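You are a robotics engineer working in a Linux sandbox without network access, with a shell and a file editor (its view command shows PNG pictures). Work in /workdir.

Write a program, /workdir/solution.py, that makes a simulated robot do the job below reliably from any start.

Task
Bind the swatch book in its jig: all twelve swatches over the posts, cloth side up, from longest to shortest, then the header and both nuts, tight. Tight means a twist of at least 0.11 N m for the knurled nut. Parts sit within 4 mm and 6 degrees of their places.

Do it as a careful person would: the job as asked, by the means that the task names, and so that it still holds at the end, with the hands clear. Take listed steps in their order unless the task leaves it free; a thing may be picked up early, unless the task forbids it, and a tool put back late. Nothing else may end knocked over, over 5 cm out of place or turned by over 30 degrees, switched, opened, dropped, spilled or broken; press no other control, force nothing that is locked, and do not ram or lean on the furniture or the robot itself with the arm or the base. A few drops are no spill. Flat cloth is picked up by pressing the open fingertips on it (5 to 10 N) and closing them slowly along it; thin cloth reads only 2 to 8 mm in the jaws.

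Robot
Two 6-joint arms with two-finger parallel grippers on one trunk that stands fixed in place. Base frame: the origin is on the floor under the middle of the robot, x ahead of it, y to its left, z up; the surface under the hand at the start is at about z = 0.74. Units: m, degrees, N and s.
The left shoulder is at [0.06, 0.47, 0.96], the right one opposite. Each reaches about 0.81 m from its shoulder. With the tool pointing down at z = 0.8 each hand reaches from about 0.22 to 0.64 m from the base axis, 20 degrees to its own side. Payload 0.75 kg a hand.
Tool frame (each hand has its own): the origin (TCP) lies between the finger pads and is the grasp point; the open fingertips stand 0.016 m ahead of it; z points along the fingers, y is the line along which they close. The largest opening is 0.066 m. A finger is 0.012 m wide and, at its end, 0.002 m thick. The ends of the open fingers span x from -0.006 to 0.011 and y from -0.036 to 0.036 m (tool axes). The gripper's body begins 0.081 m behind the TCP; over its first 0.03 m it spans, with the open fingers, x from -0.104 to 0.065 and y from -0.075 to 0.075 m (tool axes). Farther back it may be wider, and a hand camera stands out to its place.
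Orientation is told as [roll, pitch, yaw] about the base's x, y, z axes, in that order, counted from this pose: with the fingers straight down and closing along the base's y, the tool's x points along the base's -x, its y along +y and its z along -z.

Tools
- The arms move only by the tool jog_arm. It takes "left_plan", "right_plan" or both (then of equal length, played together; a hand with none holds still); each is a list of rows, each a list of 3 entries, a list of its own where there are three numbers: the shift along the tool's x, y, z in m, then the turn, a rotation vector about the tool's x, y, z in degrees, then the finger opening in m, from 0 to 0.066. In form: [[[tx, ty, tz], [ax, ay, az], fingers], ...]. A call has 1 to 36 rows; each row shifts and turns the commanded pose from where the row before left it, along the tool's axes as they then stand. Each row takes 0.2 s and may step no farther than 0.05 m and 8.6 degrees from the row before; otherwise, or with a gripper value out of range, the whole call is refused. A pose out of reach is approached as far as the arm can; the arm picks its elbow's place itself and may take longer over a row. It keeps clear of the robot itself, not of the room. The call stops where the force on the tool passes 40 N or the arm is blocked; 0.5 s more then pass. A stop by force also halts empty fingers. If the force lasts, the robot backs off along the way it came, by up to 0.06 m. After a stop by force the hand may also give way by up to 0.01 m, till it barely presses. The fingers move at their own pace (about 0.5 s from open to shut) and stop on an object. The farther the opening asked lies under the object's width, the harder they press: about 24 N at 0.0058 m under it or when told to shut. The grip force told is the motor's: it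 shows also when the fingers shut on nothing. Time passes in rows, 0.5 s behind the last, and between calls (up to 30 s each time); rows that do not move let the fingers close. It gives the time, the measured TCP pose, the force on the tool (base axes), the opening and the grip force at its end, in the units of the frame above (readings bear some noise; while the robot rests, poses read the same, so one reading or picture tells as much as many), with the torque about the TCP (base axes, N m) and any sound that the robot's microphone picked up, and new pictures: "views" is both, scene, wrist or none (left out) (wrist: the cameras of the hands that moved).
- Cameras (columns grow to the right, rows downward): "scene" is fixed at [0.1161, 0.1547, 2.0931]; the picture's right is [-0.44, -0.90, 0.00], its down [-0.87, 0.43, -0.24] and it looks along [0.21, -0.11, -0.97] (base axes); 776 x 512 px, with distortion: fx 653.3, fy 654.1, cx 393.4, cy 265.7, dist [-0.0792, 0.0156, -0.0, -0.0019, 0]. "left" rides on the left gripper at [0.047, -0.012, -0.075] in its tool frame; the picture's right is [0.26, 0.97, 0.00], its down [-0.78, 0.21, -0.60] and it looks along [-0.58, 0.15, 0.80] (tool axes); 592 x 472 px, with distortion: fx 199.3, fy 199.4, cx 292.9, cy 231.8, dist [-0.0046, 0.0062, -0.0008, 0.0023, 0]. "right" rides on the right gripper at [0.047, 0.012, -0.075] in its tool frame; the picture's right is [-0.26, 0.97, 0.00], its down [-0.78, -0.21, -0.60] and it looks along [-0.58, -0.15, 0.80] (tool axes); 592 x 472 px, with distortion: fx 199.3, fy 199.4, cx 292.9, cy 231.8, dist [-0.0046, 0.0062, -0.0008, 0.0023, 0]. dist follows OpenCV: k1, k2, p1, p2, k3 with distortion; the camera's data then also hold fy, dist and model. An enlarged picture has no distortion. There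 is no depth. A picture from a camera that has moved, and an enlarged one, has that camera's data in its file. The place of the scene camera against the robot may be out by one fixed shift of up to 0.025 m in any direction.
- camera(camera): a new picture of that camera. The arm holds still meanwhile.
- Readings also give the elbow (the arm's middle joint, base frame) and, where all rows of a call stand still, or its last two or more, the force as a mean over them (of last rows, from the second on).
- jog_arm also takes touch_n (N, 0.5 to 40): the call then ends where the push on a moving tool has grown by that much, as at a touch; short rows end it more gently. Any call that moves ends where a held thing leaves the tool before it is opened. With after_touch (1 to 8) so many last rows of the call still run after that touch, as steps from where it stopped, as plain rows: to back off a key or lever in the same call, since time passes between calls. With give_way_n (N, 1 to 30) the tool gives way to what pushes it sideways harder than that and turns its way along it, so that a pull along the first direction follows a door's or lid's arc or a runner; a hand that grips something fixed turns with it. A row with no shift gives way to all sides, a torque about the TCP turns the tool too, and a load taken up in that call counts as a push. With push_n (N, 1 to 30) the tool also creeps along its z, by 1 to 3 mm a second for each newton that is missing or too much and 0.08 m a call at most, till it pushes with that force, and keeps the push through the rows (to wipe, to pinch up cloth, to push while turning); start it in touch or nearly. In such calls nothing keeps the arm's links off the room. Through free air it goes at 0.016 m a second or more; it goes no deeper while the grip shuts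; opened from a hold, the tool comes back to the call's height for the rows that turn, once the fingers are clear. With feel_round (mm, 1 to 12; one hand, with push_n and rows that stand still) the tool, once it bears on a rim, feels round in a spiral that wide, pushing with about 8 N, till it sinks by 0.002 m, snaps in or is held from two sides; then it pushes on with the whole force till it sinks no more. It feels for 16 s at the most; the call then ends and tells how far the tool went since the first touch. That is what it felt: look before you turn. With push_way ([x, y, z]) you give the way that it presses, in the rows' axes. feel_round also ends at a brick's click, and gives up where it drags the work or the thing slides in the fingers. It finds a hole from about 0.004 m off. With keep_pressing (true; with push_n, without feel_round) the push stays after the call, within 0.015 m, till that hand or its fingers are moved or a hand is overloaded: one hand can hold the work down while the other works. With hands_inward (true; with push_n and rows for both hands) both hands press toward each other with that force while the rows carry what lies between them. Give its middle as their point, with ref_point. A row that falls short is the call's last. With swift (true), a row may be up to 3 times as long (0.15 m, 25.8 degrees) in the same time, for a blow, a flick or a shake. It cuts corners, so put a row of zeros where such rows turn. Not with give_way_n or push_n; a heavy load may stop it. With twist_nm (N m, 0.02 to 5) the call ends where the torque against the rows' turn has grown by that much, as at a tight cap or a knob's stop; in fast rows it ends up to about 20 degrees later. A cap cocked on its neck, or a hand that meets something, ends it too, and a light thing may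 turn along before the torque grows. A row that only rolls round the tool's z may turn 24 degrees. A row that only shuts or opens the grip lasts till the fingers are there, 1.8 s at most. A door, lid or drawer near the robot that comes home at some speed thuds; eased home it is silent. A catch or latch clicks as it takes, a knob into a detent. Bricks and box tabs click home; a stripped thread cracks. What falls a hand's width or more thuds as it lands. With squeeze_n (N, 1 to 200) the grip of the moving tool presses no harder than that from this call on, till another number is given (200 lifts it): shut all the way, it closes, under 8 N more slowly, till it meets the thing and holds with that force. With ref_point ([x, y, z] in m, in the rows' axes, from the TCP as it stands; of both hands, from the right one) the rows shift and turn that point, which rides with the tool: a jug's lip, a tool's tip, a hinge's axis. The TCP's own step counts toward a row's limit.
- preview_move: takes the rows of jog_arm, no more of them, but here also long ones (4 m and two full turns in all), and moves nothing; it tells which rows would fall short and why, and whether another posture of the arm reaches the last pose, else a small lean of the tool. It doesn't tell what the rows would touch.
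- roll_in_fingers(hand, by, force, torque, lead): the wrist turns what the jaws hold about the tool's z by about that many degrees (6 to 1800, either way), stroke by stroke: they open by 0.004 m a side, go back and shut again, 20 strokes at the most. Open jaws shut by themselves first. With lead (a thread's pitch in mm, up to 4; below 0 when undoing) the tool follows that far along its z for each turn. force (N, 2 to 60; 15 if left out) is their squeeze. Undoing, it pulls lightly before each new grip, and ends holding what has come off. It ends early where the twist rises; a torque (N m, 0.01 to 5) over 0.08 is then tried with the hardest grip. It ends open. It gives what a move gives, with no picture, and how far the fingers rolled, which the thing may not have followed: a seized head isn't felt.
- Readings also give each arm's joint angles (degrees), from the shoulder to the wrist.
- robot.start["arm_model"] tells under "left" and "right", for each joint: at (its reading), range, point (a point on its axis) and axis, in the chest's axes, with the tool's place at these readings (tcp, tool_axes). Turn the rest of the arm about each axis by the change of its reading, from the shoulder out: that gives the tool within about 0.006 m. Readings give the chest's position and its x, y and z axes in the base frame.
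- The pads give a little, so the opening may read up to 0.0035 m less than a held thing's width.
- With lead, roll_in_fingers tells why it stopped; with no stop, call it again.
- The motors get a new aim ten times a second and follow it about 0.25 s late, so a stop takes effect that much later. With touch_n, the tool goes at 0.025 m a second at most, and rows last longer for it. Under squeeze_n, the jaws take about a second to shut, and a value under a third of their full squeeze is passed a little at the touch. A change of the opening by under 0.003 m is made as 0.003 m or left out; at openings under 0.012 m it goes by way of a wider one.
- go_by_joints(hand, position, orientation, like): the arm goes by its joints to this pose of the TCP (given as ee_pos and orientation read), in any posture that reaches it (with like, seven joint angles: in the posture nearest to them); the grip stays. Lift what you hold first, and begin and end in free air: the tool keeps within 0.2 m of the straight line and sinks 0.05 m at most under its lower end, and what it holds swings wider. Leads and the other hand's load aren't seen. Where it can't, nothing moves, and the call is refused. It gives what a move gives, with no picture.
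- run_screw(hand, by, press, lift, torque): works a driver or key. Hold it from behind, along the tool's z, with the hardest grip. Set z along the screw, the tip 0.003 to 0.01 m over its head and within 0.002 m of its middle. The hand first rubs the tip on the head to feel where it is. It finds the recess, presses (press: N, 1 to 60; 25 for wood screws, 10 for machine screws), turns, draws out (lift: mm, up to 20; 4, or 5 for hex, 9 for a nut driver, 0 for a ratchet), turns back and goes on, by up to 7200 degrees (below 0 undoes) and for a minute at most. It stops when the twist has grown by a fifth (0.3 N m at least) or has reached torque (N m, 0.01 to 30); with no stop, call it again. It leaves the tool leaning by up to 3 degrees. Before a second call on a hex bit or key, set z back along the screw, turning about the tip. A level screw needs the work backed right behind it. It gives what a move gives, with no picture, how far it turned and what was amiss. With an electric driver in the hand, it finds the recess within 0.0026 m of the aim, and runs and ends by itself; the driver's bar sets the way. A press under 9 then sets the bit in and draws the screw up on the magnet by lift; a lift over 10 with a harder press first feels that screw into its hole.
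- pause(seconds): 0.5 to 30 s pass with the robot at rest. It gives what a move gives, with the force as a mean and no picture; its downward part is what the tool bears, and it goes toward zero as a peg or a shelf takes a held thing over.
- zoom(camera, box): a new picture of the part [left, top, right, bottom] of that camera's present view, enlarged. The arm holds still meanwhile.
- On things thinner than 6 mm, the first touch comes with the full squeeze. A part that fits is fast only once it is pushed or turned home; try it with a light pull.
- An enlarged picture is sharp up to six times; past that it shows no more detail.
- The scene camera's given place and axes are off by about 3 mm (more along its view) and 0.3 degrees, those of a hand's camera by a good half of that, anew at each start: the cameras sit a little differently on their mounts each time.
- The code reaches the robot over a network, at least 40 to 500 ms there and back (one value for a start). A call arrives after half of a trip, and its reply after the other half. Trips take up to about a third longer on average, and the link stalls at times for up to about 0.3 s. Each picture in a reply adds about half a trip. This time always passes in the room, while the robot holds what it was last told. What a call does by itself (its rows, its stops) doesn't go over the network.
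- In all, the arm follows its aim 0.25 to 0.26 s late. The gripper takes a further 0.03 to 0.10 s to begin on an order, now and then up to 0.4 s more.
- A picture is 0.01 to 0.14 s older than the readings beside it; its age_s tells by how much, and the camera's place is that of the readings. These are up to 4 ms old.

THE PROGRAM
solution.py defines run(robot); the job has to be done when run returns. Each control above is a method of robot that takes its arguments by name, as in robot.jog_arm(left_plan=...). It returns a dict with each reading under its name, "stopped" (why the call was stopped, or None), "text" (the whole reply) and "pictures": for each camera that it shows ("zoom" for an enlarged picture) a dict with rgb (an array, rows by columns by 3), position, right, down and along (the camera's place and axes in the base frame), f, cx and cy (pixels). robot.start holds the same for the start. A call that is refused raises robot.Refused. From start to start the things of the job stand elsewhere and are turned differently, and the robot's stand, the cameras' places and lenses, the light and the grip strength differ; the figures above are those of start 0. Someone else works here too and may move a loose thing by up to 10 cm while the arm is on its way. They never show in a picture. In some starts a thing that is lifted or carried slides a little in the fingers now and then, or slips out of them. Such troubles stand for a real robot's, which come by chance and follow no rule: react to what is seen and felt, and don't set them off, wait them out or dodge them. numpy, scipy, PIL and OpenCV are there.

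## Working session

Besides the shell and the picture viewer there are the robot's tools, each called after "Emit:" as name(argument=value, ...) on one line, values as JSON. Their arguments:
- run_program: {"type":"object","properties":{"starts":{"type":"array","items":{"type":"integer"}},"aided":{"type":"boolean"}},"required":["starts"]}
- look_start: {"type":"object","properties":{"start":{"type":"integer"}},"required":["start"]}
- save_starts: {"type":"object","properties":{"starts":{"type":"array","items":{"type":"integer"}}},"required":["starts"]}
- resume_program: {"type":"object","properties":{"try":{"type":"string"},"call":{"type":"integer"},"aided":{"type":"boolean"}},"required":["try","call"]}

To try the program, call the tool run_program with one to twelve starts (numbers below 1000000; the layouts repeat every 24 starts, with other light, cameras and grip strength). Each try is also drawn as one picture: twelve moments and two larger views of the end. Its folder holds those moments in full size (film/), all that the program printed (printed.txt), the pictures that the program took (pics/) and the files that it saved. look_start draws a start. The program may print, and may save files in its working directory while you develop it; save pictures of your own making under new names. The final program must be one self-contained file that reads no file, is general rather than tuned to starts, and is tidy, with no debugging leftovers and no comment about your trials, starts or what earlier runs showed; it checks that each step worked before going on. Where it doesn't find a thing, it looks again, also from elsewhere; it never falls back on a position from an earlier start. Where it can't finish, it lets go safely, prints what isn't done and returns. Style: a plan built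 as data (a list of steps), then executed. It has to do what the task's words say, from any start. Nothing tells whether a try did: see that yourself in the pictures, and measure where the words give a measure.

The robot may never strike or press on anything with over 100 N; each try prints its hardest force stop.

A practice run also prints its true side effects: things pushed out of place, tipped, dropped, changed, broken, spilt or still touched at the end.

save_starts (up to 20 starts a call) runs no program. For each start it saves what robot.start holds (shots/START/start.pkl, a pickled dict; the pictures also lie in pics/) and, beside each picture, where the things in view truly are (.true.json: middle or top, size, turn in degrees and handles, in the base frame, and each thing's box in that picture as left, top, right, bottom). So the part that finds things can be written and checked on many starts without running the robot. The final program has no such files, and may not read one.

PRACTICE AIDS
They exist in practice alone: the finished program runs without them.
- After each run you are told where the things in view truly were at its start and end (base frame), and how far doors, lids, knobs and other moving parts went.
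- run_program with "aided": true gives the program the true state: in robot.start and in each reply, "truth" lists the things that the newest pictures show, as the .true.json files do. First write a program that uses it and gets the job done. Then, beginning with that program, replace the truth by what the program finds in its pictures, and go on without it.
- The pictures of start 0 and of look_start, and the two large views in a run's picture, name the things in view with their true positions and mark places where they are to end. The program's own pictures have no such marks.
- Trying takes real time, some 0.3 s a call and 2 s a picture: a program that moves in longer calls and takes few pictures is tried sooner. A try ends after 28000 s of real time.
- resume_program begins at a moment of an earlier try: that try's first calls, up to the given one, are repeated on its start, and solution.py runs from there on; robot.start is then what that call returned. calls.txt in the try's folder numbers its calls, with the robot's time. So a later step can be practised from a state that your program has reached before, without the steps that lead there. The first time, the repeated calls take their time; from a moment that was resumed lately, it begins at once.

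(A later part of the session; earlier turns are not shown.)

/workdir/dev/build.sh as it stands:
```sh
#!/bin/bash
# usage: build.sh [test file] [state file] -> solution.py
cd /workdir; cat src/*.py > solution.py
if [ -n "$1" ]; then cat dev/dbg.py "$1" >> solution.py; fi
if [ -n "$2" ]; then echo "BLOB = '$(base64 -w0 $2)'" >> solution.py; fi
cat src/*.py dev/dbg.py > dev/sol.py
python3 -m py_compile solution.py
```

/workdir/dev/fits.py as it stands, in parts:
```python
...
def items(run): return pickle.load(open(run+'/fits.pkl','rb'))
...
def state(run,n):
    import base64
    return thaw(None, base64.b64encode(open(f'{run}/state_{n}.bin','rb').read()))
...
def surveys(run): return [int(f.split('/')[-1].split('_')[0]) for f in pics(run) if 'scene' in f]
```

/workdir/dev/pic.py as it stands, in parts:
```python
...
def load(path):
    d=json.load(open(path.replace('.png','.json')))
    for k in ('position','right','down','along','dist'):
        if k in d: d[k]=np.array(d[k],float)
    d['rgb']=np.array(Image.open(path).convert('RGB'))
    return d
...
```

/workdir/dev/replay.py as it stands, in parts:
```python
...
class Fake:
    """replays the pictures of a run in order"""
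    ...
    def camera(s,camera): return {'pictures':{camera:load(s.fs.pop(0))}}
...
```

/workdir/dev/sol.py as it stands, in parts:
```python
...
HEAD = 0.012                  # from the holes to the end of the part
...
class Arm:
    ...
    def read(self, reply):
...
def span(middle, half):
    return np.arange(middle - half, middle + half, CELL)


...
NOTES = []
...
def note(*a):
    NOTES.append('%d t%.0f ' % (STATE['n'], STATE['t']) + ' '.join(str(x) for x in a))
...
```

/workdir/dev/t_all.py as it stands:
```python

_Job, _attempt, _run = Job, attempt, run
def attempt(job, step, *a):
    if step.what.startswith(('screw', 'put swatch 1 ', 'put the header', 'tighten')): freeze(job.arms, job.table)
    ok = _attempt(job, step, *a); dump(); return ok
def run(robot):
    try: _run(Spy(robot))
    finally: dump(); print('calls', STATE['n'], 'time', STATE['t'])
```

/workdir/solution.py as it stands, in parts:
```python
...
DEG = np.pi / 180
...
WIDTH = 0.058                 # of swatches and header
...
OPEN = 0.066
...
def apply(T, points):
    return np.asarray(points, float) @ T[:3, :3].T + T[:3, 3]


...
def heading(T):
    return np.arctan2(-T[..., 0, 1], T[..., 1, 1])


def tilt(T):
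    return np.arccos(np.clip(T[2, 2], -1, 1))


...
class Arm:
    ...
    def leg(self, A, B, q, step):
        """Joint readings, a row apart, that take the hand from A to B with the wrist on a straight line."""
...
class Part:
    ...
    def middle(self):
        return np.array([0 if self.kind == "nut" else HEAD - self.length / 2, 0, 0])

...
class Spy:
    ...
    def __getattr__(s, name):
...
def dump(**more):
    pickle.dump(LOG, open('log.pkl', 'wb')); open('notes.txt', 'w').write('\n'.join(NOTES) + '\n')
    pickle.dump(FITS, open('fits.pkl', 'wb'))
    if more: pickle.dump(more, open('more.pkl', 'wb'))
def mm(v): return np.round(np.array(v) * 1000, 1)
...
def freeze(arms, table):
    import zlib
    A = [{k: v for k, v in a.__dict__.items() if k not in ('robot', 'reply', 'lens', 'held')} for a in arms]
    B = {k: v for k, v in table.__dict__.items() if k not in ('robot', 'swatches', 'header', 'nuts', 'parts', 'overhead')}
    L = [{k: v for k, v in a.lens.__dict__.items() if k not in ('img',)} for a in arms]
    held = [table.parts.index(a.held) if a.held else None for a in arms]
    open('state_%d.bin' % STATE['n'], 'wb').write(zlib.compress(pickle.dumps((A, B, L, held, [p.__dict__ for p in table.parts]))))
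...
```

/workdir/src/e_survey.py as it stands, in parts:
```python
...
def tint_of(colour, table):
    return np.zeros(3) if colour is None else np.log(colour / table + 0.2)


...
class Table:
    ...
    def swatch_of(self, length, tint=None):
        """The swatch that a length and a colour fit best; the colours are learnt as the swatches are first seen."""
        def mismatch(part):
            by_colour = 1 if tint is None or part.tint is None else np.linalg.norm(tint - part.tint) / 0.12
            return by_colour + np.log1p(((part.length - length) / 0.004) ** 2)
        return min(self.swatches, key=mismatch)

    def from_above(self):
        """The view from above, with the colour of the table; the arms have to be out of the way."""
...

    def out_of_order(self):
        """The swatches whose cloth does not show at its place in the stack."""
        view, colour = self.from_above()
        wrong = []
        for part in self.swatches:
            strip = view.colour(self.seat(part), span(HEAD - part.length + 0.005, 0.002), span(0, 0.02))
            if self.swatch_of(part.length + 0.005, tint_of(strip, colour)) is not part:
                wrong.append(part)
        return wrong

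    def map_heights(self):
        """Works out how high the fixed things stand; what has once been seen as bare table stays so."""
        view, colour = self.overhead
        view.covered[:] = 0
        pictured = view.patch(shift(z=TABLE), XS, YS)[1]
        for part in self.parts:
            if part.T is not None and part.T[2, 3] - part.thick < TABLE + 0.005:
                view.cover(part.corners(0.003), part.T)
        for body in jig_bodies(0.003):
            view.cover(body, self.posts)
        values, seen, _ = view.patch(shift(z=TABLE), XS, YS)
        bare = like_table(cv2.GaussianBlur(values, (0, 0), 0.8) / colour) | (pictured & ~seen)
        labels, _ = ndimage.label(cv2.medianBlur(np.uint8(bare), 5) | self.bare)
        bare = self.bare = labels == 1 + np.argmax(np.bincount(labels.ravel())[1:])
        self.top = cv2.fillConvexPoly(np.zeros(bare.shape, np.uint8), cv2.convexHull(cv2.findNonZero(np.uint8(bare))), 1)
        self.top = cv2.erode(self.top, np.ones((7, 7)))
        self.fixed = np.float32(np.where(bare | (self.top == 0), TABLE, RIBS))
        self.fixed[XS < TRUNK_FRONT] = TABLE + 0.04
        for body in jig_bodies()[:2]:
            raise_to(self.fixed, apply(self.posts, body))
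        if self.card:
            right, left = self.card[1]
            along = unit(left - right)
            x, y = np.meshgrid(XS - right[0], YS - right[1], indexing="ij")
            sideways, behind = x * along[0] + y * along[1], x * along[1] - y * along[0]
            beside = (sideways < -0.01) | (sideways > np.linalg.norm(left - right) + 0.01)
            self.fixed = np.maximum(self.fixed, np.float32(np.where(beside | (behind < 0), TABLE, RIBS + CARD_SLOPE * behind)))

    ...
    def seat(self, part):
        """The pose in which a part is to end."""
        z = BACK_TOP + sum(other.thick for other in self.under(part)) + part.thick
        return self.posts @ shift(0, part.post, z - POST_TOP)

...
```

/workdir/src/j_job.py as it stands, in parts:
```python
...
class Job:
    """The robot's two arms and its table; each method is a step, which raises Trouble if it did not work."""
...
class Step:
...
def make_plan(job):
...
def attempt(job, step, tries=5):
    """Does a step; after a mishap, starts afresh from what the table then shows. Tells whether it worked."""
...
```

View /tmp/m.png

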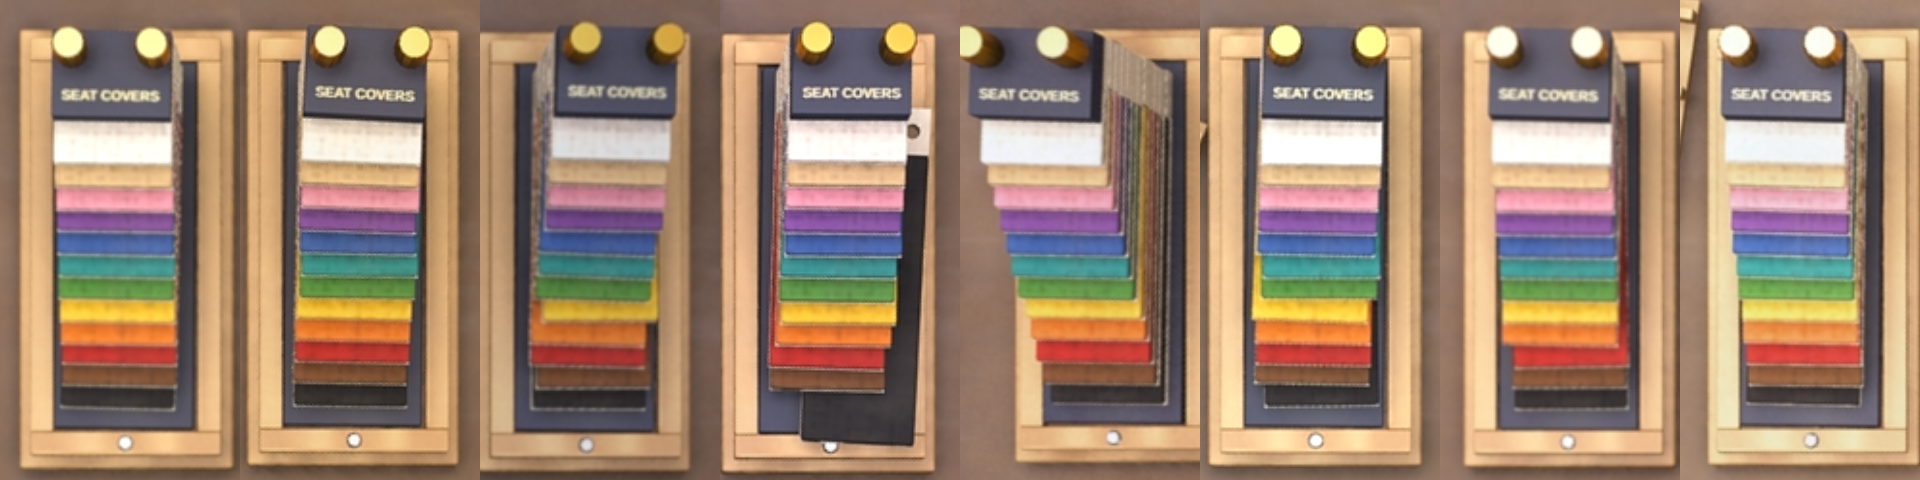

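```bash
cd /workdir; python3 - <<'EOF'
import re
p='src/e_survey.py'; s=open(p).read()
old=s[s.index("    def out_of_order(self):"):s.index("    def map_heights(self):")]
new='''    def out_of_order(self):
        """The swatches whose cloth does not show, and end, at its place in the stack."""
        view, colour = self.from_above()

        def shows(part, y):
            inside, beyond = (tint_of(view.colour(self.seat(part), span(HEAD - part.length + x, 0.002), span(y, 0.006)), colour)
                              for x in (0.005, -0.005))
            note("  tail", part.name, "%.2f" % np.linalg.norm(inside - beyond))
            return self.swatch_of(part.length + 0.005, inside) is part and np.linalg.norm(inside - beyond) > 0.1
        return [part for part in self.swatches if not (shows(part, -0.015) and shows(part, 0.015))]

'''
open(p,'w').write(s.replace(old,new))
EOF
dev/build.sh dev/t_all.py; cat > /tmp/oo.py <<'EOF'
import sys; sys.path.insert(0,'/workdir/dev')
from fits import *
for r in sorted(glob.glob('runs/031_*')):
    S=sorted(int(f.split('_')[-1][:-4]) for f in glob.glob(r+'/state_*.bin'))
    arms,tb=state(r,S[-1]); tb.robot=Fake(r,surveys(r)[-1]); del sol.NOTES[:]
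    print(r[-2:],[p.name for p in tb.out_of_order()], ' '.join(n.split()[-1][1:] for n in sol.NOTES))
EOF
python3 /tmp/oo.py
```

```text
83 [] .81 .75 .76 .78 .45 .45 .64 .68 .43 .54 .84 .87 .66 .71 .34 .37 .46 .52 .78 .80 .26 .27 .68 .65
84 [] .82 .74 .76 .77 .45 .46 .63 .68 .45 .46 .84 .85 .66 .71 .35 .37 .48 .53 .76 .77 .26 .26 .67 .61
85 [] .79 .78 .76 .83 .46 .46 .65 .69 .38 .51 .82 .86 .67 .70 .33 .36 .46 .52 .79 .82 .27 .28 .64 .62
86 ['swatch 1'] .02 .55 .68 .49 .49 .62 .64 .42 .46 .82 .84 .65 .69 .33 .35 .44 .56 .78 .84 .26 .28 .68 .66
87 [] .81 .69 .74 .79 .44 .46 .63 .69 .41 .43 .77 .79 .67 .70 .34 .36 .47 .54 .71 .71 .24 .24 .57 .54
88 [] .78 .74 .68 .74 .46 .46 .63 .67 .44 .48 .85 .87 .66 .71 .34 .36 .47 .54 .77 .77 .26 .26 .68 .63
90 [] .85 .78 .74 .76 .45 .47 .61 .63 .46 .53 .77 .80 .63 .68 .32 .34 .43 .50 .72 .77 .25 .26 .65 .62
91 [] .87 .84 .73 .75 .41 .42 .63 .68 .42 .49 .68 .69 .66 .70 .32 .34 .44 .51 .69 .67 .22 .22 .43 .39
```

```bash
cd /workdir; python3 - <<'EOF'
import pickle
log=pickle.load(open('runs/031_start86/log.pkl','rb'))
tr=[l for l in log if l[1]=='camera' and l[2]['camera']=='scene'][-1][3]['truth']
for t in tr: print({k:v for k,v in t.items() if k not in('box',)})
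print([l for l in log if l[0]==96][0][3]['text'][:600])
EOF
```

```text
{'name': 'black swatch', 'centre': [0.438, -0.047, 0.758], 'size': [0.058, 0.172, 0.005], 'yaw': -93.0, 'tilt': 0, 'foot_top_z': [0.755, 0.76]}
{'name': 'brown swatch', 'centre': [0.459, -0.029, 0.763], 'size': [0.058, 0.162, 0.005], 'yaw': -91.0, 'tilt': 0, 'foot_top_z': [0.76, 0.765]}
{'name': 'red swatch', 'centre': [0.463, -0.028, 0.768], 'size': [0.058, 0.152, 0.005], 'yaw': -92.0, 'tilt': 0, 'foot_top_z': [0.765, 0.77]}
{'name': 'orange swatch', 'centre': [0.469, -0.03, 0.772], 'size': [0.058, 0.142, 0.005], 'yaw': -91.0, 'tilt': 0, 'foot_top_z': [0.77, 0.775]}
{'name': 'yellow swatch', 'centre': [0.473, -0.031, 0.777], 'size': [0.058, 0.132, 0.005], 'yaw': -90.0, 'tilt': 0, 'foot_top_z': [0.775, 0.78]}
{'name': 'green swatch', 'centre': [0.478, -0.03, 0.782], 'size': [0.058, 0.122, 0.005], 'yaw': -91.0, 'tilt': 0, 'foot_top_z': [0.78, 0.785]}
{'name': 'teal swatch', 'centre': [0.484, -0.03, 0.787], 'size': [0.058, 0.112, 0.005], 'yaw': -91.0, 'tilt': 0, 'foot_top_z': [0.785, 0.79]}
{'name': 'blue swatch', 'centre': [0.488, -0.031, 0.792], 'size': [0.058, 0.102, 0.005], 'yaw': -90.0, 'tilt': 0, 'foot_top_z': [0.79, 0.795]}
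{'name': 'purple swatch', 'centre': [0.493, -0.03, 0.797], 'size': [0.058, 0.092, 0.005], 'yaw': -91.0, 'tilt': 0, 'foot_top_z': [0.795, 0.8]}
{'name': 'pink swatch', 'centre': [0.498, -0.03, 0.802], 'size': [0.058, 0.082, 0.005], 'yaw': -91.0, 'tilt': 0, 'foot_top_z': [0.799, 0.805]}
{'name': 'beige swatch', 'centre': [0.503, -0.03, 0.807], 'size': [0.058, 0.072, 0.005], 'yaw': -91.0, 'tilt': 0, 'foot_top_z': [0.804, 0.81]}
{'name': 'white swatch', 'centre': [0.508, -0.03, 0.812], 'size': [0.058, 0.062, 0.005], 'yaw': -91.0, 'tilt': 0, 'foot_top_z': [0.809, 0.815]}
{'name': 'book header', 'centre': [0.518, -0.03, 0.819], 'size': [0.058, 0.042, 0.01], 'yaw': -91.0, 'tilt': 0, 'foot_top_z': [0.814, 0.825]}
{'name': 'knurled nut', 'centre': [0.528, -0.011, 0.832], 'size': [0.017, 0.016, 0.016], 'yaw': 53.0, 'tilt': 0, 'foot_top_z': [0.824, 0.84]}
{'name': 'knurled nut', 'centre': [0.527, -0.051, 0.832], 'size': [0.017, 0.016, 0.016], 'yaw': -168.0, 'tilt': 0, 'foot_top_z': [0.824, 0.84]}
time: 170.3
left_ee_pos: [0.3935, -0.0309, 0.8279]
left_orientation: [-0.7, -34.1, 1.2]
left_force: [-3.1, 5.3, -1.3]
left_ft_torque: [-0.11, -0.09, -0.12]
left_gripper_width: 0.05
left_finger_force: 0.1
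left_joint angles: [66.1, 50.4, 0.0, 61.5, -36.8, 58.6, 84.1]
left_elbow: [0.169, 0.2241, 1.1051]
right_ee_pos: [0.0244, -0.209, 0.9384]
right_orientation: [1.0, 0.3, 87.7]
right_force: [-1.0, 0.4, -1.0]
right_ft_torque: [0.19, -0.08, 0.0]
right_gripper_width: 0.0659
right_finger_force: 0.0
right_joint angles: [96.9, -12.6, 0.0, 127.8, 1.2, 65.0, 8.7]
right_elbow: [0.0609, -0.4772, 1.2661]
lef
```

```bash
cd /workdir; ls runs/031_start86 | head -30; ls runs/031_start86/film | head -30; cat > dev/t_drop.py <<'EOF'

import random
class Dropper(Spy):
    left = None; arm = None
    def jog_arm(s, **k):
        call = Spy.__getattr__(s, 'jog_arm'); arm = s.arm
        if s.left is None or arm.held is None or arm.name + '_plan' not in k: s.left = None if arm is None or arm.held is None else s.left; return call(**k)
        rows = k[arm.name + '_plan']
        if s.left >= len(rows): s.left -= len(rows); return call(**k)
        rows = [list(r) for r in rows[:s.left + 2]]
        for r in rows[s.left:]: r[2] = min(arm.width + 0.009, OPEN)
        s.left = None
        r = dict(call(**{arm.name + '_plan': rows})); r['stopped'] = 'forced drop'
        note('DROP', arm.held.name, mm(r[arm.name + '_ee_pos'])); STATE['drops'] = STATE.get('drops', 0) + 1
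        return r
_take, _attempt = take, attempt
DROPPED = []
def take(table, leg):
    robot = leg.arm.robot; robot.left = None
    _take(table, leg)
    if leg.part.kind != 'nut' and DROPPED.count(leg.part) < 1 and RNG.random() < 0.45:
        DROPPED.append(leg.part); robot.arm, robot.left = leg.arm, RNG.randrange(0, 32)
_afresh = Job.start_afresh
def afresh(job):
    _afresh(job)
    tr = job.table.robot.truth or []
    if DROPPED:
        part = DROPPED[-1]
        for t in tr:
            if abs(max(t['size'][:2]) - max(part.length, WIDTH)) < 0.002: note('LIES', t['name'], t['centre'], t['yaw'], t['tilt'], t['foot_top_z'], '| SEEN', None if part.T is None else (mm(apply(part.T, part.middle())), round(heading(part.T) / DEG), round(tilt(part.T) / DEG)))
Job.start_afresh = afresh
def run(robot):
    global RNG
    RNG = random.Random(int(robot.start['pictures']['scene']['rgb'].sum()))
    robot = Dropper(robot)
    try:
        job = Job(robot)
        for step in [s for s in make_plan(job) if 'nut' not in s.what]:
            if step.what.startswith('put'): freeze(job.arms, job.table)
            ok = attempt(job, step); dump()
            if not ok and step.vital: print('FAILED', step.what); break
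        job.upset = False; attempt(job, Step('clear', job.withdraw)); robot.camera(camera='scene')
    finally: dump(); print('calls', STATE['n'], 'time', STATE['t'], 'drops', STATE.get('drops'))
EOF
sed -i 's/^            print("Trouble with the step.*$/&/' src/j_job.py
cat > dev/judge.py <<'EOF'
"""true end state of aided runs, from the last scene picture's truth"""
import sys, glob, pickle, numpy as np
for r in sorted(sum((glob.glob('/workdir/runs/'+g) for g in sys.argv[1:]),[])):
    log=pickle.load(open(r+'/log.pkl','rb'))
    tr=[l for l in log if l[1]=='camera' and l[2]['camera']=='scene'][-1][3].get('truth') or []
    flat=sorted([t for t in tr if 'swatch' in t['name'] or 'header' in t['name']],key=lambda t:-t['size'][1])
    def head(t):
        a=np.radians(t['yaw']+90); return np.array(t['centre'][:2])+(t['size'][1]/2-0.012)*np.array([np.cos(a),np.sin(a)])
    H=np.median([head(t) for t in flat[:4]],axis=0)
    bad=[t['name'] for i,t in enumerate(flat) if np.linalg.norm(head(t)-H)>0.003 or abs(t['foot_top_z'][0]-0.7548-0.005*i)>0.002 or t['tilt']>2]
    notes=open(r+'/notes.txt').read()
    print(r.split('/')[-1],len(flat),'BAD' if bad or len(flat)!=13 else 'ok',bad,[t['foot_top_z'][0] for t in tr if 'nut' in t['name']],'troubles',notes.count('!!!!'),'t',log[-1][3].get('time'))
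EOF
python3 dev/judge.py '031_*'
# offline check of the harness's plumbing
dev/build.sh dev/t_drop.py && python3 - <<'EOF'
import solution as S, numpy as np, types
class R:
    start={'truth':None}; Refused=Exception
    def jog_arm(s,**k): print(k); return {'left_ee_pos':[0,0,0],'stopped':None,'text':''}
d=S.Dropper(R()); print(d.jog_arm(left_plan=[[0,0,0.05]])['stopped'])
d.arm=types.SimpleNamespace(name='left',held=types.SimpleNamespace(name='x'),width=0.057); d.left=3
print(d.jog_arm(left_plan=[[0,0,0.05]]*2)['stopped']); print(d.jog_arm(left_plan=[[0,0,0.05]]*5)['stopped'], S.NOTES)
EOF
```

```text
calls.txt
film
film.png
fits.pkl
log.pkl
notes.txt
pics
printed.txt
solution.py
state_480.bin
state_533.bin
state_54.bin
state_694.bin
state_737.bin
state_923.bin
00_0s.png
01_62s.png
02_124s.png
03_180s.png
04_263s.png
05_420s.png
06_648s.png
07_841s.png
08_1040s.png
09_1220s.png
10_1501s.png
11_1696s.png
031_start83 13 ok [] [0.824, 0.824] troubles 0 t None
031_start84 13 ok [] [0.824, 0.824] troubles 0 t None
031_start85 13 ok [] [0.824, 0.824] troubles 0 t None
031_start86 13 BAD ['black swatch'] [0.824, 0.824] troubles 3 t None
031_start87 13 ok [] [0.824, 0.824] troubles 0 t None
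031_start88 13 ok [] [0.824, 0.824] troubles 0 t None
031_start90 13 ok [] [0.824, 0.824] troubles 1 t None
031_start91 13 ok [] [0.824, 0.824] troubles 0 t None
{'left_plan': [[0, 0, 0.05]]}
None
{'left_plan': [[0, 0, 0.05], [0, 0, 0.05]]}
None
{'left_plan': [[0, 0, 0.05], [0, 0, 0.066], [0, 0, 0.066]]}
forced drop ['3 t0 DROP x [0 0 0]']
```

Emit:
run_program(starts=[92,93,94,95], aided=true)

```text
start 92: the program ran to its end; ended at 821 s after 565 calls; force stops 0; side effects: none; picture: runs/034_start92/film.png
truly, at the start (base frame, m): black swatch middle [0.35, -0.107, 0.756], turned -84.0 degrees; brown swatch middle [0.399, 0.377, 0.756], turned -103.0 degrees; red swatch middle [0.359, -0.194, 0.756], turned -84.0 degrees; orange swatch middle [0.379, 0.291, 0.756], turned -103.0 degrees; yellow swatch middle [0.367, -0.282, 0.756], turned -84.0 degrees; green swatch middle [0.358, 0.205, 0.756], turned -103.0 degrees; teal swatch middle [0.533, -0.177, 0.756], turned -84.0 degrees; blue swatch middle [0.549, 0.251, 0.756], turned -103.0 degrees; purple swatch middle [0.524, -0.09, 0.756], turned -84.0 degrees; pink swatch middle [0.541, -0.265, 0.756], turned -84.0 degrees; beige swatch middle [0.569, 0.337, 0.756], turned -103.0 degrees; white swatch middle [0.529, 0.165, 0.756], turned -103.0 degrees; book header middle [0.301, 0.004, 0.745], turned -25.0 degrees; knurled nut middle [0.603, -0.096, 0.748], turned -131.0 degrees; knurled nut middle [0.623, -0.239, 0.748], turned -158.0 degrees; swatch book back middle [0.452, 0.02, 0.791], turned -90.0 degrees
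truly, at the end (base frame, m): black swatch middle [0.455, 0.02, 0.757], turned -91.0 degrees; brown swatch middle [0.46, 0.019, 0.762], turned -90.0 degrees; red swatch middle [0.465, 0.019, 0.767], turned -90.0 degrees; orange swatch middle [0.47, 0.019, 0.772], turned -90.0 degrees; yellow swatch middle [0.475, 0.019, 0.777], turned -90.0 degrees; green swatch middle [0.382, 0.114, 0.748], turned -104.0 degrees; teal swatch middle [0.351, 0.122, 0.75], turned -105.0 degrees; blue swatch middle [0.549, 0.251, 0.756], turned -103.0 degrees; purple swatch middle [0.523, -0.09, 0.756], turned -84.0 degrees; pink swatch middle [0.54, -0.265, 0.756], turned -84.0 degrees; beige swatch middle [0.569, 0.337, 0.756], turned -103.0 degrees; white swatch middle [0.529, 0.166, 0.756], turned -103.0 degrees; book header middle [0.301, 0.004, 0.745], turned -25.0 degrees; knurled nut middle [0.603, -0.096, 0.748], turned -131.0 degrees; knurled nut middle [0.623, -0.239, 0.748], turned -158.0 degrees
Trouble with the step 'put swatch 3 over the posts': forced drop
Trouble with the step 'put swatch 4 over the posts': forced drop
Trouble with the step 'put swatch 6 over the posts': forced drop
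Trouble with the step 'put swatch 7 over the posts': forced drop
Trouble with the step 'put swatch 7 over the posts': swatch 6 is not to be found
Trouble with the step 'put swatch 7 over the posts': swatch 6 is not to be found
Trouble with the step 'put swatch 7 over the posts': swatch 6 is not to be found
Trouble with the step 'put swatch 7 over the posts': swatch 6 is not to be found
FAILED put swatch 7 over the posts
calls 565 time 820.6 drops 4

start 93: the program ran to its end; ended at 925 s after 607 calls; force stops 0; side effects: none; picture: runs/034_start93/film.png
truly, at the start (base frame, m): black swatch middle [0.367, -0.049, 0.756], turned -95.0 degrees; brown swatch middle [0.374, 0.401, 0.756], turned -88.0 degrees; red swatch middle [0.36, -0.136, 0.756], turned -95.0 degrees; orange swatch middle [0.377, 0.313, 0.756], turned -88.0 degrees; yellow swatch middle [0.352, -0.224, 0.756], turned -95.0 degrees; green swatch middle [0.379, 0.225, 0.756], turned -88.0 degrees; teal swatch middle [0.534, -0.151, 0.756], turned -95.0 degrees; blue swatch middle [0.552, 0.318, 0.756], turned -88.0 degrees; purple swatch middle [0.541, -0.063, 0.756], turned -95.0 degrees; pink swatch middle [0.527, -0.238, 0.756], turned -95.0 degrees; beige swatch middle [0.549, 0.406, 0.756], turned -88.0 degrees; white swatch middle [0.554, 0.23, 0.756], turned -88.0 degrees; book header middle [0.294, 0.031, 0.745], turned 174.0 degrees; knurled nut middle [0.577, 0.101, 0.748], turned 164.0 degrees; knurled nut middle [0.664, -0.144, 0.748], turned -20.0 degrees; ribbed board middle [0.447, -0.144, 0.747], turned -95.0 degrees
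truly, at the end (base frame, m): black swatch middle [0.454, 0.071, 0.757], turned -91.0 degrees; brown swatch middle [0.459, 0.069, 0.762], turned -90.0 degrees; red swatch middle [0.464, 0.069, 0.767], turned -90.0 degrees; orange swatch middle [0.469, 0.069, 0.772], turned -90.0 degrees; yellow swatch middle [0.474, 0.07, 0.777], turned -90.0 degrees; green swatch middle [0.479, 0.069, 0.782], turned -90.0 degrees; teal swatch middle [0.483, 0.069, 0.787], turned -90.0 degrees; blue swatch middle [0.502, 0.198, 0.757], turned -88.0 degrees; purple swatch middle [0.54, -0.064, 0.756], turned -95.0 degrees; pink swatch middle [0.527, -0.239, 0.756], turned -94.0 degrees; beige swatch middle [0.549, 0.406, 0.756], turned -88.0 degrees; white swatch middle [0.554, 0.231, 0.756], turned -87.0 degrees; book header middle [0.294, 0.031, 0.745], turned 174.0 degrees; knurled nut middle [0.624, 0.259, 0.748], turned 133.0 degrees; knurled nut middle [0.664, -0.144, 0.748], turned -20.0 degrees
Trouble with the step 'put swatch 1 over the posts': forced drop
Trouble with the step 'put swatch 4 over the posts': forced drop
Trouble with the step 'put swatch 5 over the posts': forced drop
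Trouble with the step 'put swatch 8 over the posts': forced drop
Trouble with the step 'put swatch 8 over the posts': swatch 8 is not to be found
Trouble with the step 'put swatch 8 over the posts': swatch 8 is not to be found
Trouble with the step 'put swatch 8 over the posts': swatch 8 is not to be found
Trouble with the step 'put swatch 8 over the posts': swatch 8 is not to be found
FAILED put swatch 8 over the posts
calls 607 time 925.2 drops 4

start 94: the program ran to its end; ended at 409 s after 226 calls; force stops 0; side effects: none; picture: runs/034_start94/film.png
truly, at the start (base frame, m): black swatch middle [0.397, -0.08, 0.756], turned -87.0 degrees; brown swatch middle [0.462, 0.4, 0.756], turned -96.0 degrees; red swatch middle [0.402, -0.168, 0.756], turned -87.0 degrees; orange swatch middle [0.454, 0.313, 0.756], turned -96.0 degrees; yellow swatch middle [0.407, -0.256, 0.756], turned -87.0 degrees; green swatch middle [0.445, 0.225, 0.756], turned -96.0 degrees; teal swatch middle [0.577, -0.159, 0.756], turned -87.0 degrees; blue swatch middle [0.628, 0.295, 0.756], turned -96.0 degrees; purple swatch middle [0.572, -0.071, 0.756], turned -87.0 degrees; pink swatch middle [0.581, -0.247, 0.756], turned -87.0 degrees; beige swatch middle [0.637, 0.383, 0.756], turned -96.0 degrees; white swatch middle [0.619, 0.208, 0.756], turned -96.0 degrees; book header middle [0.355, 0.125, 0.745], turned 124.0 degrees; knurled nut middle [0.715, -0.214, 0.748], turned 81.0 degrees; knurled nut middle [0.653, 0.107, 0.748], turned 50.0 degrees; swatch book back middle [0.502, 0.07, 0.791], turned -90.0 degrees
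truly, at the end (base frame, m): black swatch middle [0.508, 0.067, 0.798], turned -90.0 degrees; brown swatch middle [0.462, 0.4, 0.756], turned -96.0 degrees; red swatch middle [0.402, -0.168, 0.756], turned -87.0 degrees; orange swatch middle [0.454, 0.313, 0.756], turned -96.0 degrees; yellow swatch middle [0.407, -0.256, 0.756], turned -87.0 degrees; green swatch middle [0.445, 0.225, 0.756], turned -96.0 degrees; teal swatch middle [0.577, -0.159, 0.756], turned -87.0 degrees; blue swatch middle [0.628, 0.295, 0.756], turned -96.0 degrees; purple swatch middle [0.573, -0.071, 0.756], turned -87.0 degrees; pink swatch middle [0.582, -0.247, 0.756], turned -87.0 degrees; beige swatch middle [0.637, 0.383, 0.756], turned -96.0 degrees; white swatch middle [0.619, 0.208, 0.756], turned -96.0 degrees; book header middle [0.355, 0.125, 0.745], turned 124.0 degrees; knurled nut middle [0.715, -0.214, 0.748], turned 81.0 degrees; knurled nut middle [0.653, 0.107, 0.748], turned 50.0 degrees
Trouble with the step 'put swatch 1 over the posts': forced drop
Trouble with the step 'put swatch 1 over the posts': swatch 1 is not to be found
Trouble with the step 'put swatch 1 over the posts': swatch 1 is not to be found
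Trouble with the step 'put swatch 1 over the posts': swatch 1 is not where it was
Trouble with the step 'put swatch 1 over the posts': swatch 1 is not to be found
FAILED put swatch 1 over the posts
calls 226 time 408.6 drops 1

start 95: the program ran to its end; ended at 123 s after 78 calls; force stops 0; side effects: none; picture: runs/034_start95/film.png
truly, at the start (base frame, m): black swatch middle [0.431, -0.021, 0.756], turned -88.0 degrees; brown swatch middle [0.412, 0.453, 0.756], turned -93.0 degrees; red swatch middle [0.434, -0.109, 0.756], turned -88.0 degrees; orange swatch middle [0.408, 0.366, 0.756], turned -93.0 degrees; yellow swatch middle [0.437, -0.197, 0.756], turned -88.0 degrees; green swatch middle [0.403, 0.278, 0.756], turned -93.0 degrees; teal swatch middle [0.609, -0.104, 0.756], turned -88.0 degrees; blue swatch middle [0.583, 0.357, 0.756], turned -93.0 degrees; purple swatch middle [0.606, -0.016, 0.756], turned -88.0 degrees; pink swatch middle [0.611, -0.191, 0.756], turned -88.0 degrees; beige swatch middle [0.587, 0.445, 0.756], turned -93.0 degrees; white swatch middle [0.578, 0.269, 0.756], turned -93.0 degrees; book header middle [0.358, 0.148, 0.745], turned 76.0 degrees; knurled nut middle [0.559, 0.519, 0.748], turned 137.0 degrees; knurled nut middle [0.632, 0.049, 0.748], turned -135.0 degrees; swatch book back middle [0.502, 0.12, 0.791], turned -90.0 degrees
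truly, at the end (base frame, m): black swatch middle [0.431, -0.021, 0.756], turned -88.0 degrees; brown swatch middle [0.412, 0.453, 0.756], turned -93.0 degrees; red swatch middle [0.434, -0.109, 0.756], turned -88.0 degrees; orange swatch middle [0.408, 0.366, 0.756], turned -93.0 degrees; yellow swatch middle [0.437, -0.197, 0.756], turned -88.0 degrees; green swatch middle [0.403, 0.278, 0.756], turned -93.0 degrees; teal swatch middle [0.609, -0.104, 0.756], turned -88.0 degrees; blue swatch middle [0.583, 0.357, 0.756], turned -93.0 degrees; purple swatch middle [0.606, -0.016, 0.756], turned -88.0 degrees; pink swatch middle [0.611, -0.191, 0.756], turned -88.0 degrees; beige swatch middle [0.587, 0.445, 0.756], turned -93.0 degrees; white swatch middle [0.578, 0.269, 0.756], turned -93.0 degrees; book header middle [0.358, 0.148, 0.745], turned 76.0 degrees; knurled nut middle [0.559, 0.519, 0.748], turned 137.0 degrees; knurled nut middle [0.669, 0.17, 0.748], turned -172.0 degrees; swatch book back middle [0.502, 0.12, 0.791], turned -90.0 degrees
Trouble with the step 'clear the ground round the jig': a pose is out of reach
Trouble with the step 'clear the ground round the jig': the joints do not allow a move
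Trouble with the step 'clear the ground round the jig': the joints do not allow a move
Trouble with the step 'clear the ground round the jig': the joints do not allow a move
Trouble with the step 'clear the ground round the jig': the joints do not allow a move
Trouble with the step 'put swatch 1 over the posts': the joints do not allow a move
Trouble with the step 'put swatch 1 over the posts': the joints do not allow a move
Trouble with the step 'put swatch 1 over the posts': the joints do not allow a move
Trouble with the step 'put swatch 1 over the posts': the joints do not allow a move
Trouble with the step 'put swatch 1 over the posts': the joints do not allow a move
FAILED put swatch 1 over the posts
Trouble with the step 'clear': the joints do not allow a move
Trouble with the step 'clear': the joints do not allow a move
Trouble with the step 'clear': the joints do not allow a move
Trouble with the step 'clear': the joints do not allow a move
Trouble with the step 'clear': the joints do not allow a move
calls 78 time 122.3 drops None
```

```bash
cd /workdir; sed -n '/clear the ground/,$p' runs/034_start95/notes.txt | grep -v '    fit' | cut -c1-220 | head -24; python3 - <<'EOF'
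import pickle
log=pickle.load(open('runs/034_start95/log.pkl','rb'))
for n,name,k,r in log[62:78]:
    if name=='jog_arm': print(n,len(k.get('left_plan') or k.get('right_plan')),r['left_ee_pos'],r['left_joint angles'],r['stopped'], [l for l in r['text'].split('\n') if 'reach' in l])
    else: print(n,name)
EOF
```

```text
54 t85 ==== STEP clear the ground round the jig 0
54 t85 == LEG the right nut left cost 12.2 lean 57 [624.9  48.1 756. ] yaw 0.0 tilt [-0. -0.] STOP [680. 420. 756.] yaw -60.0 tilt [0. 0.]
56 t101   refit the right nut [0.4 0.8 0. ] [-0.  -0.2  0. ]
58 t103   refit the right nut [-1.5 -0.1  0.3] [ 0.   0.1 -0. ]
59 t104   down 0.0 [ 0.7 -0.8  0.7]
60 t105   grip 15.0 20.7 [ 1.6 -1.4  1.5]
62 t106   inspect [4.8 0.1 0.6] [-0.1  0.9  0. ] at [626.8  47.1 785.6] yaw -7.0 tilt [1.3 0.1] depth 2.9
63 t110 !!!! Stopped('a pose is out of reach')
64 t111 SOUND ['heard: thud']
64 t111 !!!! Trouble('the joints do not allow a move')
65 t112 !!!! Trouble('the joints do not allow a move')
66 t113 !!!! Trouble('the joints do not allow a move')
67 t114 !!!! Trouble('the joints do not allow a move')
68 t115 !!!! Trouble('the joints do not allow a move')
69 t116 !!!! Trouble('the joints do not allow a move')
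70 t116 !!!! Trouble('the joints do not allow a move')
71 t117 !!!! Trouble('the joints do not allow a move')
72 t118 !!!! Trouble('the joints do not allow a move')
72 t118 ==== STEP clear 0
73 t119 !!!! Trouble('the joints do not allow a move')
74 t120 !!!! Trouble('the joints do not allow a move')
75 t121 !!!! Trouble('the joints do not allow a move')
76 t122 !!!! Trouble('the joints do not allow a move')
77 t122 !!!! Trouble('the joints do not allow a move')
63 26 [0.6568, 0.1732, 0.8871] [27.0, 40.7, 0.0, 80.5, -59.1, 2.1, 54.1] None ["left hand out of reach, approached as far as the arm can: row 11 (row 11: the arm can't take that pose from this posture; short by 0.014 m and 3.0 degrees)"]
64 1 [0.6567, 0.1733, 0.8883] [27.0, 40.5, 0.0, 80.5, -56.2, 2.1, 51.1] None []
65 1 [0.6564, 0.1732, 0.8883] [27.0, 40.5, 0.0, 80.6, -54.6, 2.1, 49.5] None []
66 1 [0.6562, 0.173, 0.8884] [27.0, 40.5, 0.0, 80.6, -52.6, 2.1, 47.4] None []
67 1 [0.6563, 0.1733, 0.8885] [27.0, 40.4, 0.0, 80.5, -50.9, 2.2, 46.0] None []
68 1 [0.6563, 0.1733, 0.8887] [27.0, 40.4, 0.0, 80.5, -50.9, 2.2, 46.0] None []
69 1 [0.6563, 0.1729, 0.889] [27.0, 40.4, 0.0, 80.5, -50.9, 2.3, 46.0] None []
70 1 [0.6563, 0.1729, 0.8892] [27.0, 40.4, 0.0, 80.5, -50.9, 2.3, 46.0] None []
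71 1 [0.6564, 0.1729, 0.8895] [27.0, 40.4, 0.0, 80.5, -50.9, 2.3, 46.0] None []
72 1 [0.6562, 0.1731, 0.8896] [27.0, 40.3, 0.0, 80.5, -50.9, 2.3, 46.0] None []
73 1 [0.6562, 0.1731, 0.8898] [27.0, 40.3, 0.0, 80.5, -50.9, 2.3, 46.0] None []
74 1 [0.6562, 0.173, 0.89] [27.0, 40.3, 0.0, 80.5, -50.9, 2.3, 46.0] None []
75 1 [0.656, 0.1731, 0.8905] [27.0, 40.3, 0.0, 80.5, -50.9, 2.3, 46.0] None []
76 1 [0.656, 0.1731, 0.8907] [27.0, 40.3, 0.0, 80.5, -50.9, 2.3, 46.0] None []
77 1 [0.656, 0.1731, 0.8909] [27.0, 40.2, 0.0, 80.5, -50.9, 2.3, 46.0] None []
78 camera
```

```bash
cd /workdir; for s in 92 93 94; do echo "--- $s"; grep 'DROP\|LIES\|!!!!\|== LEG\|moved\|stack' runs/034_start$s/notes.txt | cut -c1-190 | grep -v 'stack swatch . \[.*\] \[.*\] \[1.   1.  ' | tail -n 32; done | cut -c1-175 | awk '!(/stack/ && n++>14)'; cat dev/mont.py | head -20
```

```text
--- 92
303 t428 !!!! Stopped('forced drop')
315 t436   moved swatch 6 [451.2 100.7 745. ] yaw -5.3 tilt [-0. -0.]
315 t436 LIES green swatch [0.399, 0.11, 0.742] -95.0 0 [0.74, 0.745] | SEEN (array([402.4, 105.2, 745. ]), -5, 0)
317 t446 == LEG swatch 6 left cost 11.8 lean 15 [451.2 100.7 745. ] yaw -5.3 tilt [-0. -0.] 
347 t478 == LEG swatch 7 right cost 3.1 lean 30 [ 581.6 -176.8  759. ] yaw 5.9 tilt [0. 0.] 
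360 t501 DROP swatch 7 [429.8  30.1 855.3]
360 t501 !!!! Stopped('forced drop')
372 t509   moved swatch 7 [495.2  13.1 790.7] yaw 0.2 tilt [0.  0.1]
372 t509 LIES teal swatch [0.448, 0.017, 0.787] -90.0 0 [0.785, 0.79] | SEEN (array([451.2,  12.9, 790.7]), 0, 0)
372 t509 == LEG swatch 7 left cost 1.6 lean 15 [495.2  13.1 790.7] yaw 0.2 tilt [0.  0.1] STOP [394.5 108.6 745. ] yaw -15.0 tilt [0. 0.]
394 t543   stack swatch 6 [ 3.2  0.2 20.9] [  3.3 -19.8   3.1] [1.  1.  0.6 0.  1. ] [0.38 0.06 0.44 0.   0.79]
394 t543   stack swatch 6 [ 3.1  0.1 37.7] [  0.  -11.4  -0.3] [1.  1.  0.7 0.  1. ] [0.46 0.09 0.21 0.   0.  ]
394 t543   stack swatch 6 [ 3.   0.1 37.7] [ -0.6 -12.   -0.9] [1.  1.  0.7 0.  1. ] [0.46 0.09 0.4  0.   0.  ]
404 t562   stack swatch 6 [-0.8  2.8 52.3] [-1.8 -3.7 -0.3] [1.  1.  0.7 0.  1. ] [0.12 0.54 0.   0.   0.  ]
404 t562   stack swatch 6 [-3.   1.7 51.1] [ -2.2 -17.2  -0.7] [1.  1.  0.7 0.  1. ] [0.17 0.54 0.21 0.   0.16]
429 t605 !!!! Trouble('swatch 6 is not to be found')
439 t611 LIES teal swatch [0.351, 0.122, 0.75] -105.0 5 [0.743, 0.757] | SEEN None
448 t632   stack swatch 6 [ 0.1 -0.9 34.6] [-0.3 -0.8 -0.3] [1.  1.  0.7 0.  1. ] [0.33 0.   0.45 0.   0.  ]
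448 t632   stack swatch 6 [ 0.6  0.2 40.2] [-0.1 -7.3 -0.2] [1.  1.  0.7 0.  1. ] [0.5  0.11 0.21 0.   0.  ]
448 t632   stack swatch 6 [ 2.6 -0.1 38.1] [ -0.5 -11.6  -0.9] [1.  1.  0.7 0.  1. ] [0.54 0.09 0.29 0.   0.  ]
448 t632   stack swatch 6 [-3.  -0.4 50.8] [ -0.  -10.    1.1] [1.  1.  0.7 0.  1. ] [0.38 0.11 0.1  0.   0.16]
448 t632   stack swatch 6 [ 4.4  0.2 59.3] [-1.9  7.9 -1.6] [1.  1.  0.8 0.  1. ] [0.42 0.6  0.21 0.   0.05]
473 t675 !!!! Trouble('swatch 6 is not to be found')
483 t681 LIES teal swatch [0.351, 0.122, 0.75] -105.0 5 [0.743, 0.757] | SEEN None
492 t700   stack swatch 6 [-0.7  0.6 12.4] [-1.5 -0.4 -1.8] [1.  1.  0.6 0.  1. ] [0.38 0.03 0.36 0.   0.11]
492 t700   stack swatch 6 [ 2.4  0.4 21.7] [  2.1 -18.3   1.8] [1.  1.  0.6 0.  1. ] [0.38 0.06 0.53 0.   0.74]
492 t700   stack swatch 6 [-1.7  0.6 47.9] [ 1.   0.3 -0.3] [1.  1.  0.7 0.  1. ] [0.33 0.09 0.   0.   0.16]
492 t700   stack swatch 6 [-3.6  1.  55.5] [-1.3 -9.8  0.5] [1.  1.  0.7 0.  1. ] [0.12 0.54 0.   0.   0.11]
492 t700   stack swatch 6 [-1.8  4.6 52.7] [  0.  -19.3   2.2] [1.  1.  0.7 0.  1. ] [0.17 0.54 0.31 0.   0.05]
517 t744 !!!! Trouble('swatch 6 is not to be found')
527 t750 LIES teal swatch [0.351, 0.122, 0.75] -105.0 5 [0.743, 0.757] | SEEN None
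561 t814 !!!! Trouble('swatch 6 is not to be found')
--- 93
303 t461 DROP swatch 5 [290.8 -88.5 756.6]
303 t461 !!!! Stopped('forced drop')
315 t472 LIES yellow swatch [0.29, -0.083, 0.742] -180.0 0 [0.74, 0.745] | SEEN (array([287.1, -79.9, 744.9]), -90, 0)
317 t482 == LEG swatch 5 left cost 0.5 lean 15 [ 287.2 -133.9  745. ] yaw -89.9 tilt [0.  0.1] 
343 t512 == LEG swatch 6 left cost 0.4 lean 10 [426.4 228.9 759. ] yaw 1.7 tilt [ 0. -0.] 
367 t538 == LEG swatch 7 right cost 0.8 lean 5 [ 574.9 -152.1  759. ] yaw -4.8 tilt [0.1 0. ] STOP [401.2 -71.9 758. ] yaw -34.5 tilt [0. 0.]
384 t567 == LEG swatch 7 left cost 0.5 lean 15 [399.9 -70.1 758.9] yaw -34.0 tilt [0. 0.] 
416 t620 == LEG swatch 8 left cost 0.5 lean 15 [588.8 321.1 759. ] yaw 1.5 tilt [-0. -0.] 
425 t634 DROP swatch 8 [484.8 153.  890.1]
425 t634 !!!! Stopped('forced drop')
437 t642 LIES blue swatch [0.502, 0.198, 0.757] -88.0 11 [0.745, 0.769] | SEEN None
471 t708 !!!! Trouble('swatch 8 is not to be found')
481 t714 LIES blue swatch [0.502, 0.198, 0.757] -88.0 11 [0.745, 0.769] | SEEN None
515 t778 !!!! Trouble('swatch 8 is not to be found')
525 t785 LIES blue swatch [0.502, 0.198, 0.757] -88.0 11 [0.745, 0.769] | SEEN None
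559 t850 !!!! Trouble('swatch 8 is not to be found')
569 t856 LIES blue swatch [0.502, 0.198, 0.757] -88.0 11 [0.745, 0.769] | SEEN None
603 t919 !!!! Trouble('swatch 8 is not to be found')
--- 94
54 t96 == LEG swatch 1 left cost 5.0 lean 35 [468.  -72.7 759. ] yaw 2.9 tilt [-0.  0.] 
70 t133 DROP swatch 1 [475.5  78.5 843.6]
70 t133 !!!! Stopped('forced drop')
82 t142 LIES black swatch [0.506, 0.07, 0.798] -90.0 28 [0.755, 0.841] | SEEN None
116 t216 !!!! Trouble('swatch 1 is not to be found')
126 t222 LIES black swatch [0.506, 0.07, 0.798] -90.0 28 [0.755, 0.841] | SEEN None
160 t294 !!!! Trouble('swatch 1 is not to be found')
170 t301   moved swatch 1 [586.1  53.5 759. ] yaw -0.4 tilt [0.7 2.6]
170 t301 LIES black swatch [0.506, 0.07, 0.798] -90.0 28 [0.755, 0.841] | SEEN (array([512.1,  54. , 759.9]), 0, 3)
172 t313 == LEG swatch 1 left cost 0.9 lean 20 [586.1  53.5 759. ] yaw -0.4 tilt [0.7 2.6] 
178 t324 !!!! Trouble('swatch 1 is not where it was')
188 t332 LIES black swatch [0.508, 0.067, 0.798] -90.0 28 [0.755, 0.841] | SEEN None
222 t402 !!!! Trouble('swatch 1 is not to be found')
import sys
from PIL import Image, ImageDraw
def mont(fs, out, cols=2, scale=1.0):
    ims=[Image.open(f).convert('RGB') for f in fs]
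    ims=[i.resize((int(i.width*scale),int(i.height*scale)),Image.LANCZOS) for i in ims]
    w=max(i.width for i in ims); h=max(i.height for i in ims)
    W=Image.new('RGB',(w*cols,h*((len(ims)+cols-1)//cols)))
    for j,i in enumerate(ims):
        ImageDraw.Draw(i).text((3,3),fs[j].split('/')[-1],fill=(255,255,0))
        W.paste(i,((j%cols)*w,(j//cols)*h))
    W.save(out)
if __name__=='__main__':
    mont(sys.argv[3:], '/tmp/m.png', int(sys.argv[1]), float(sys.argv[2]))
```

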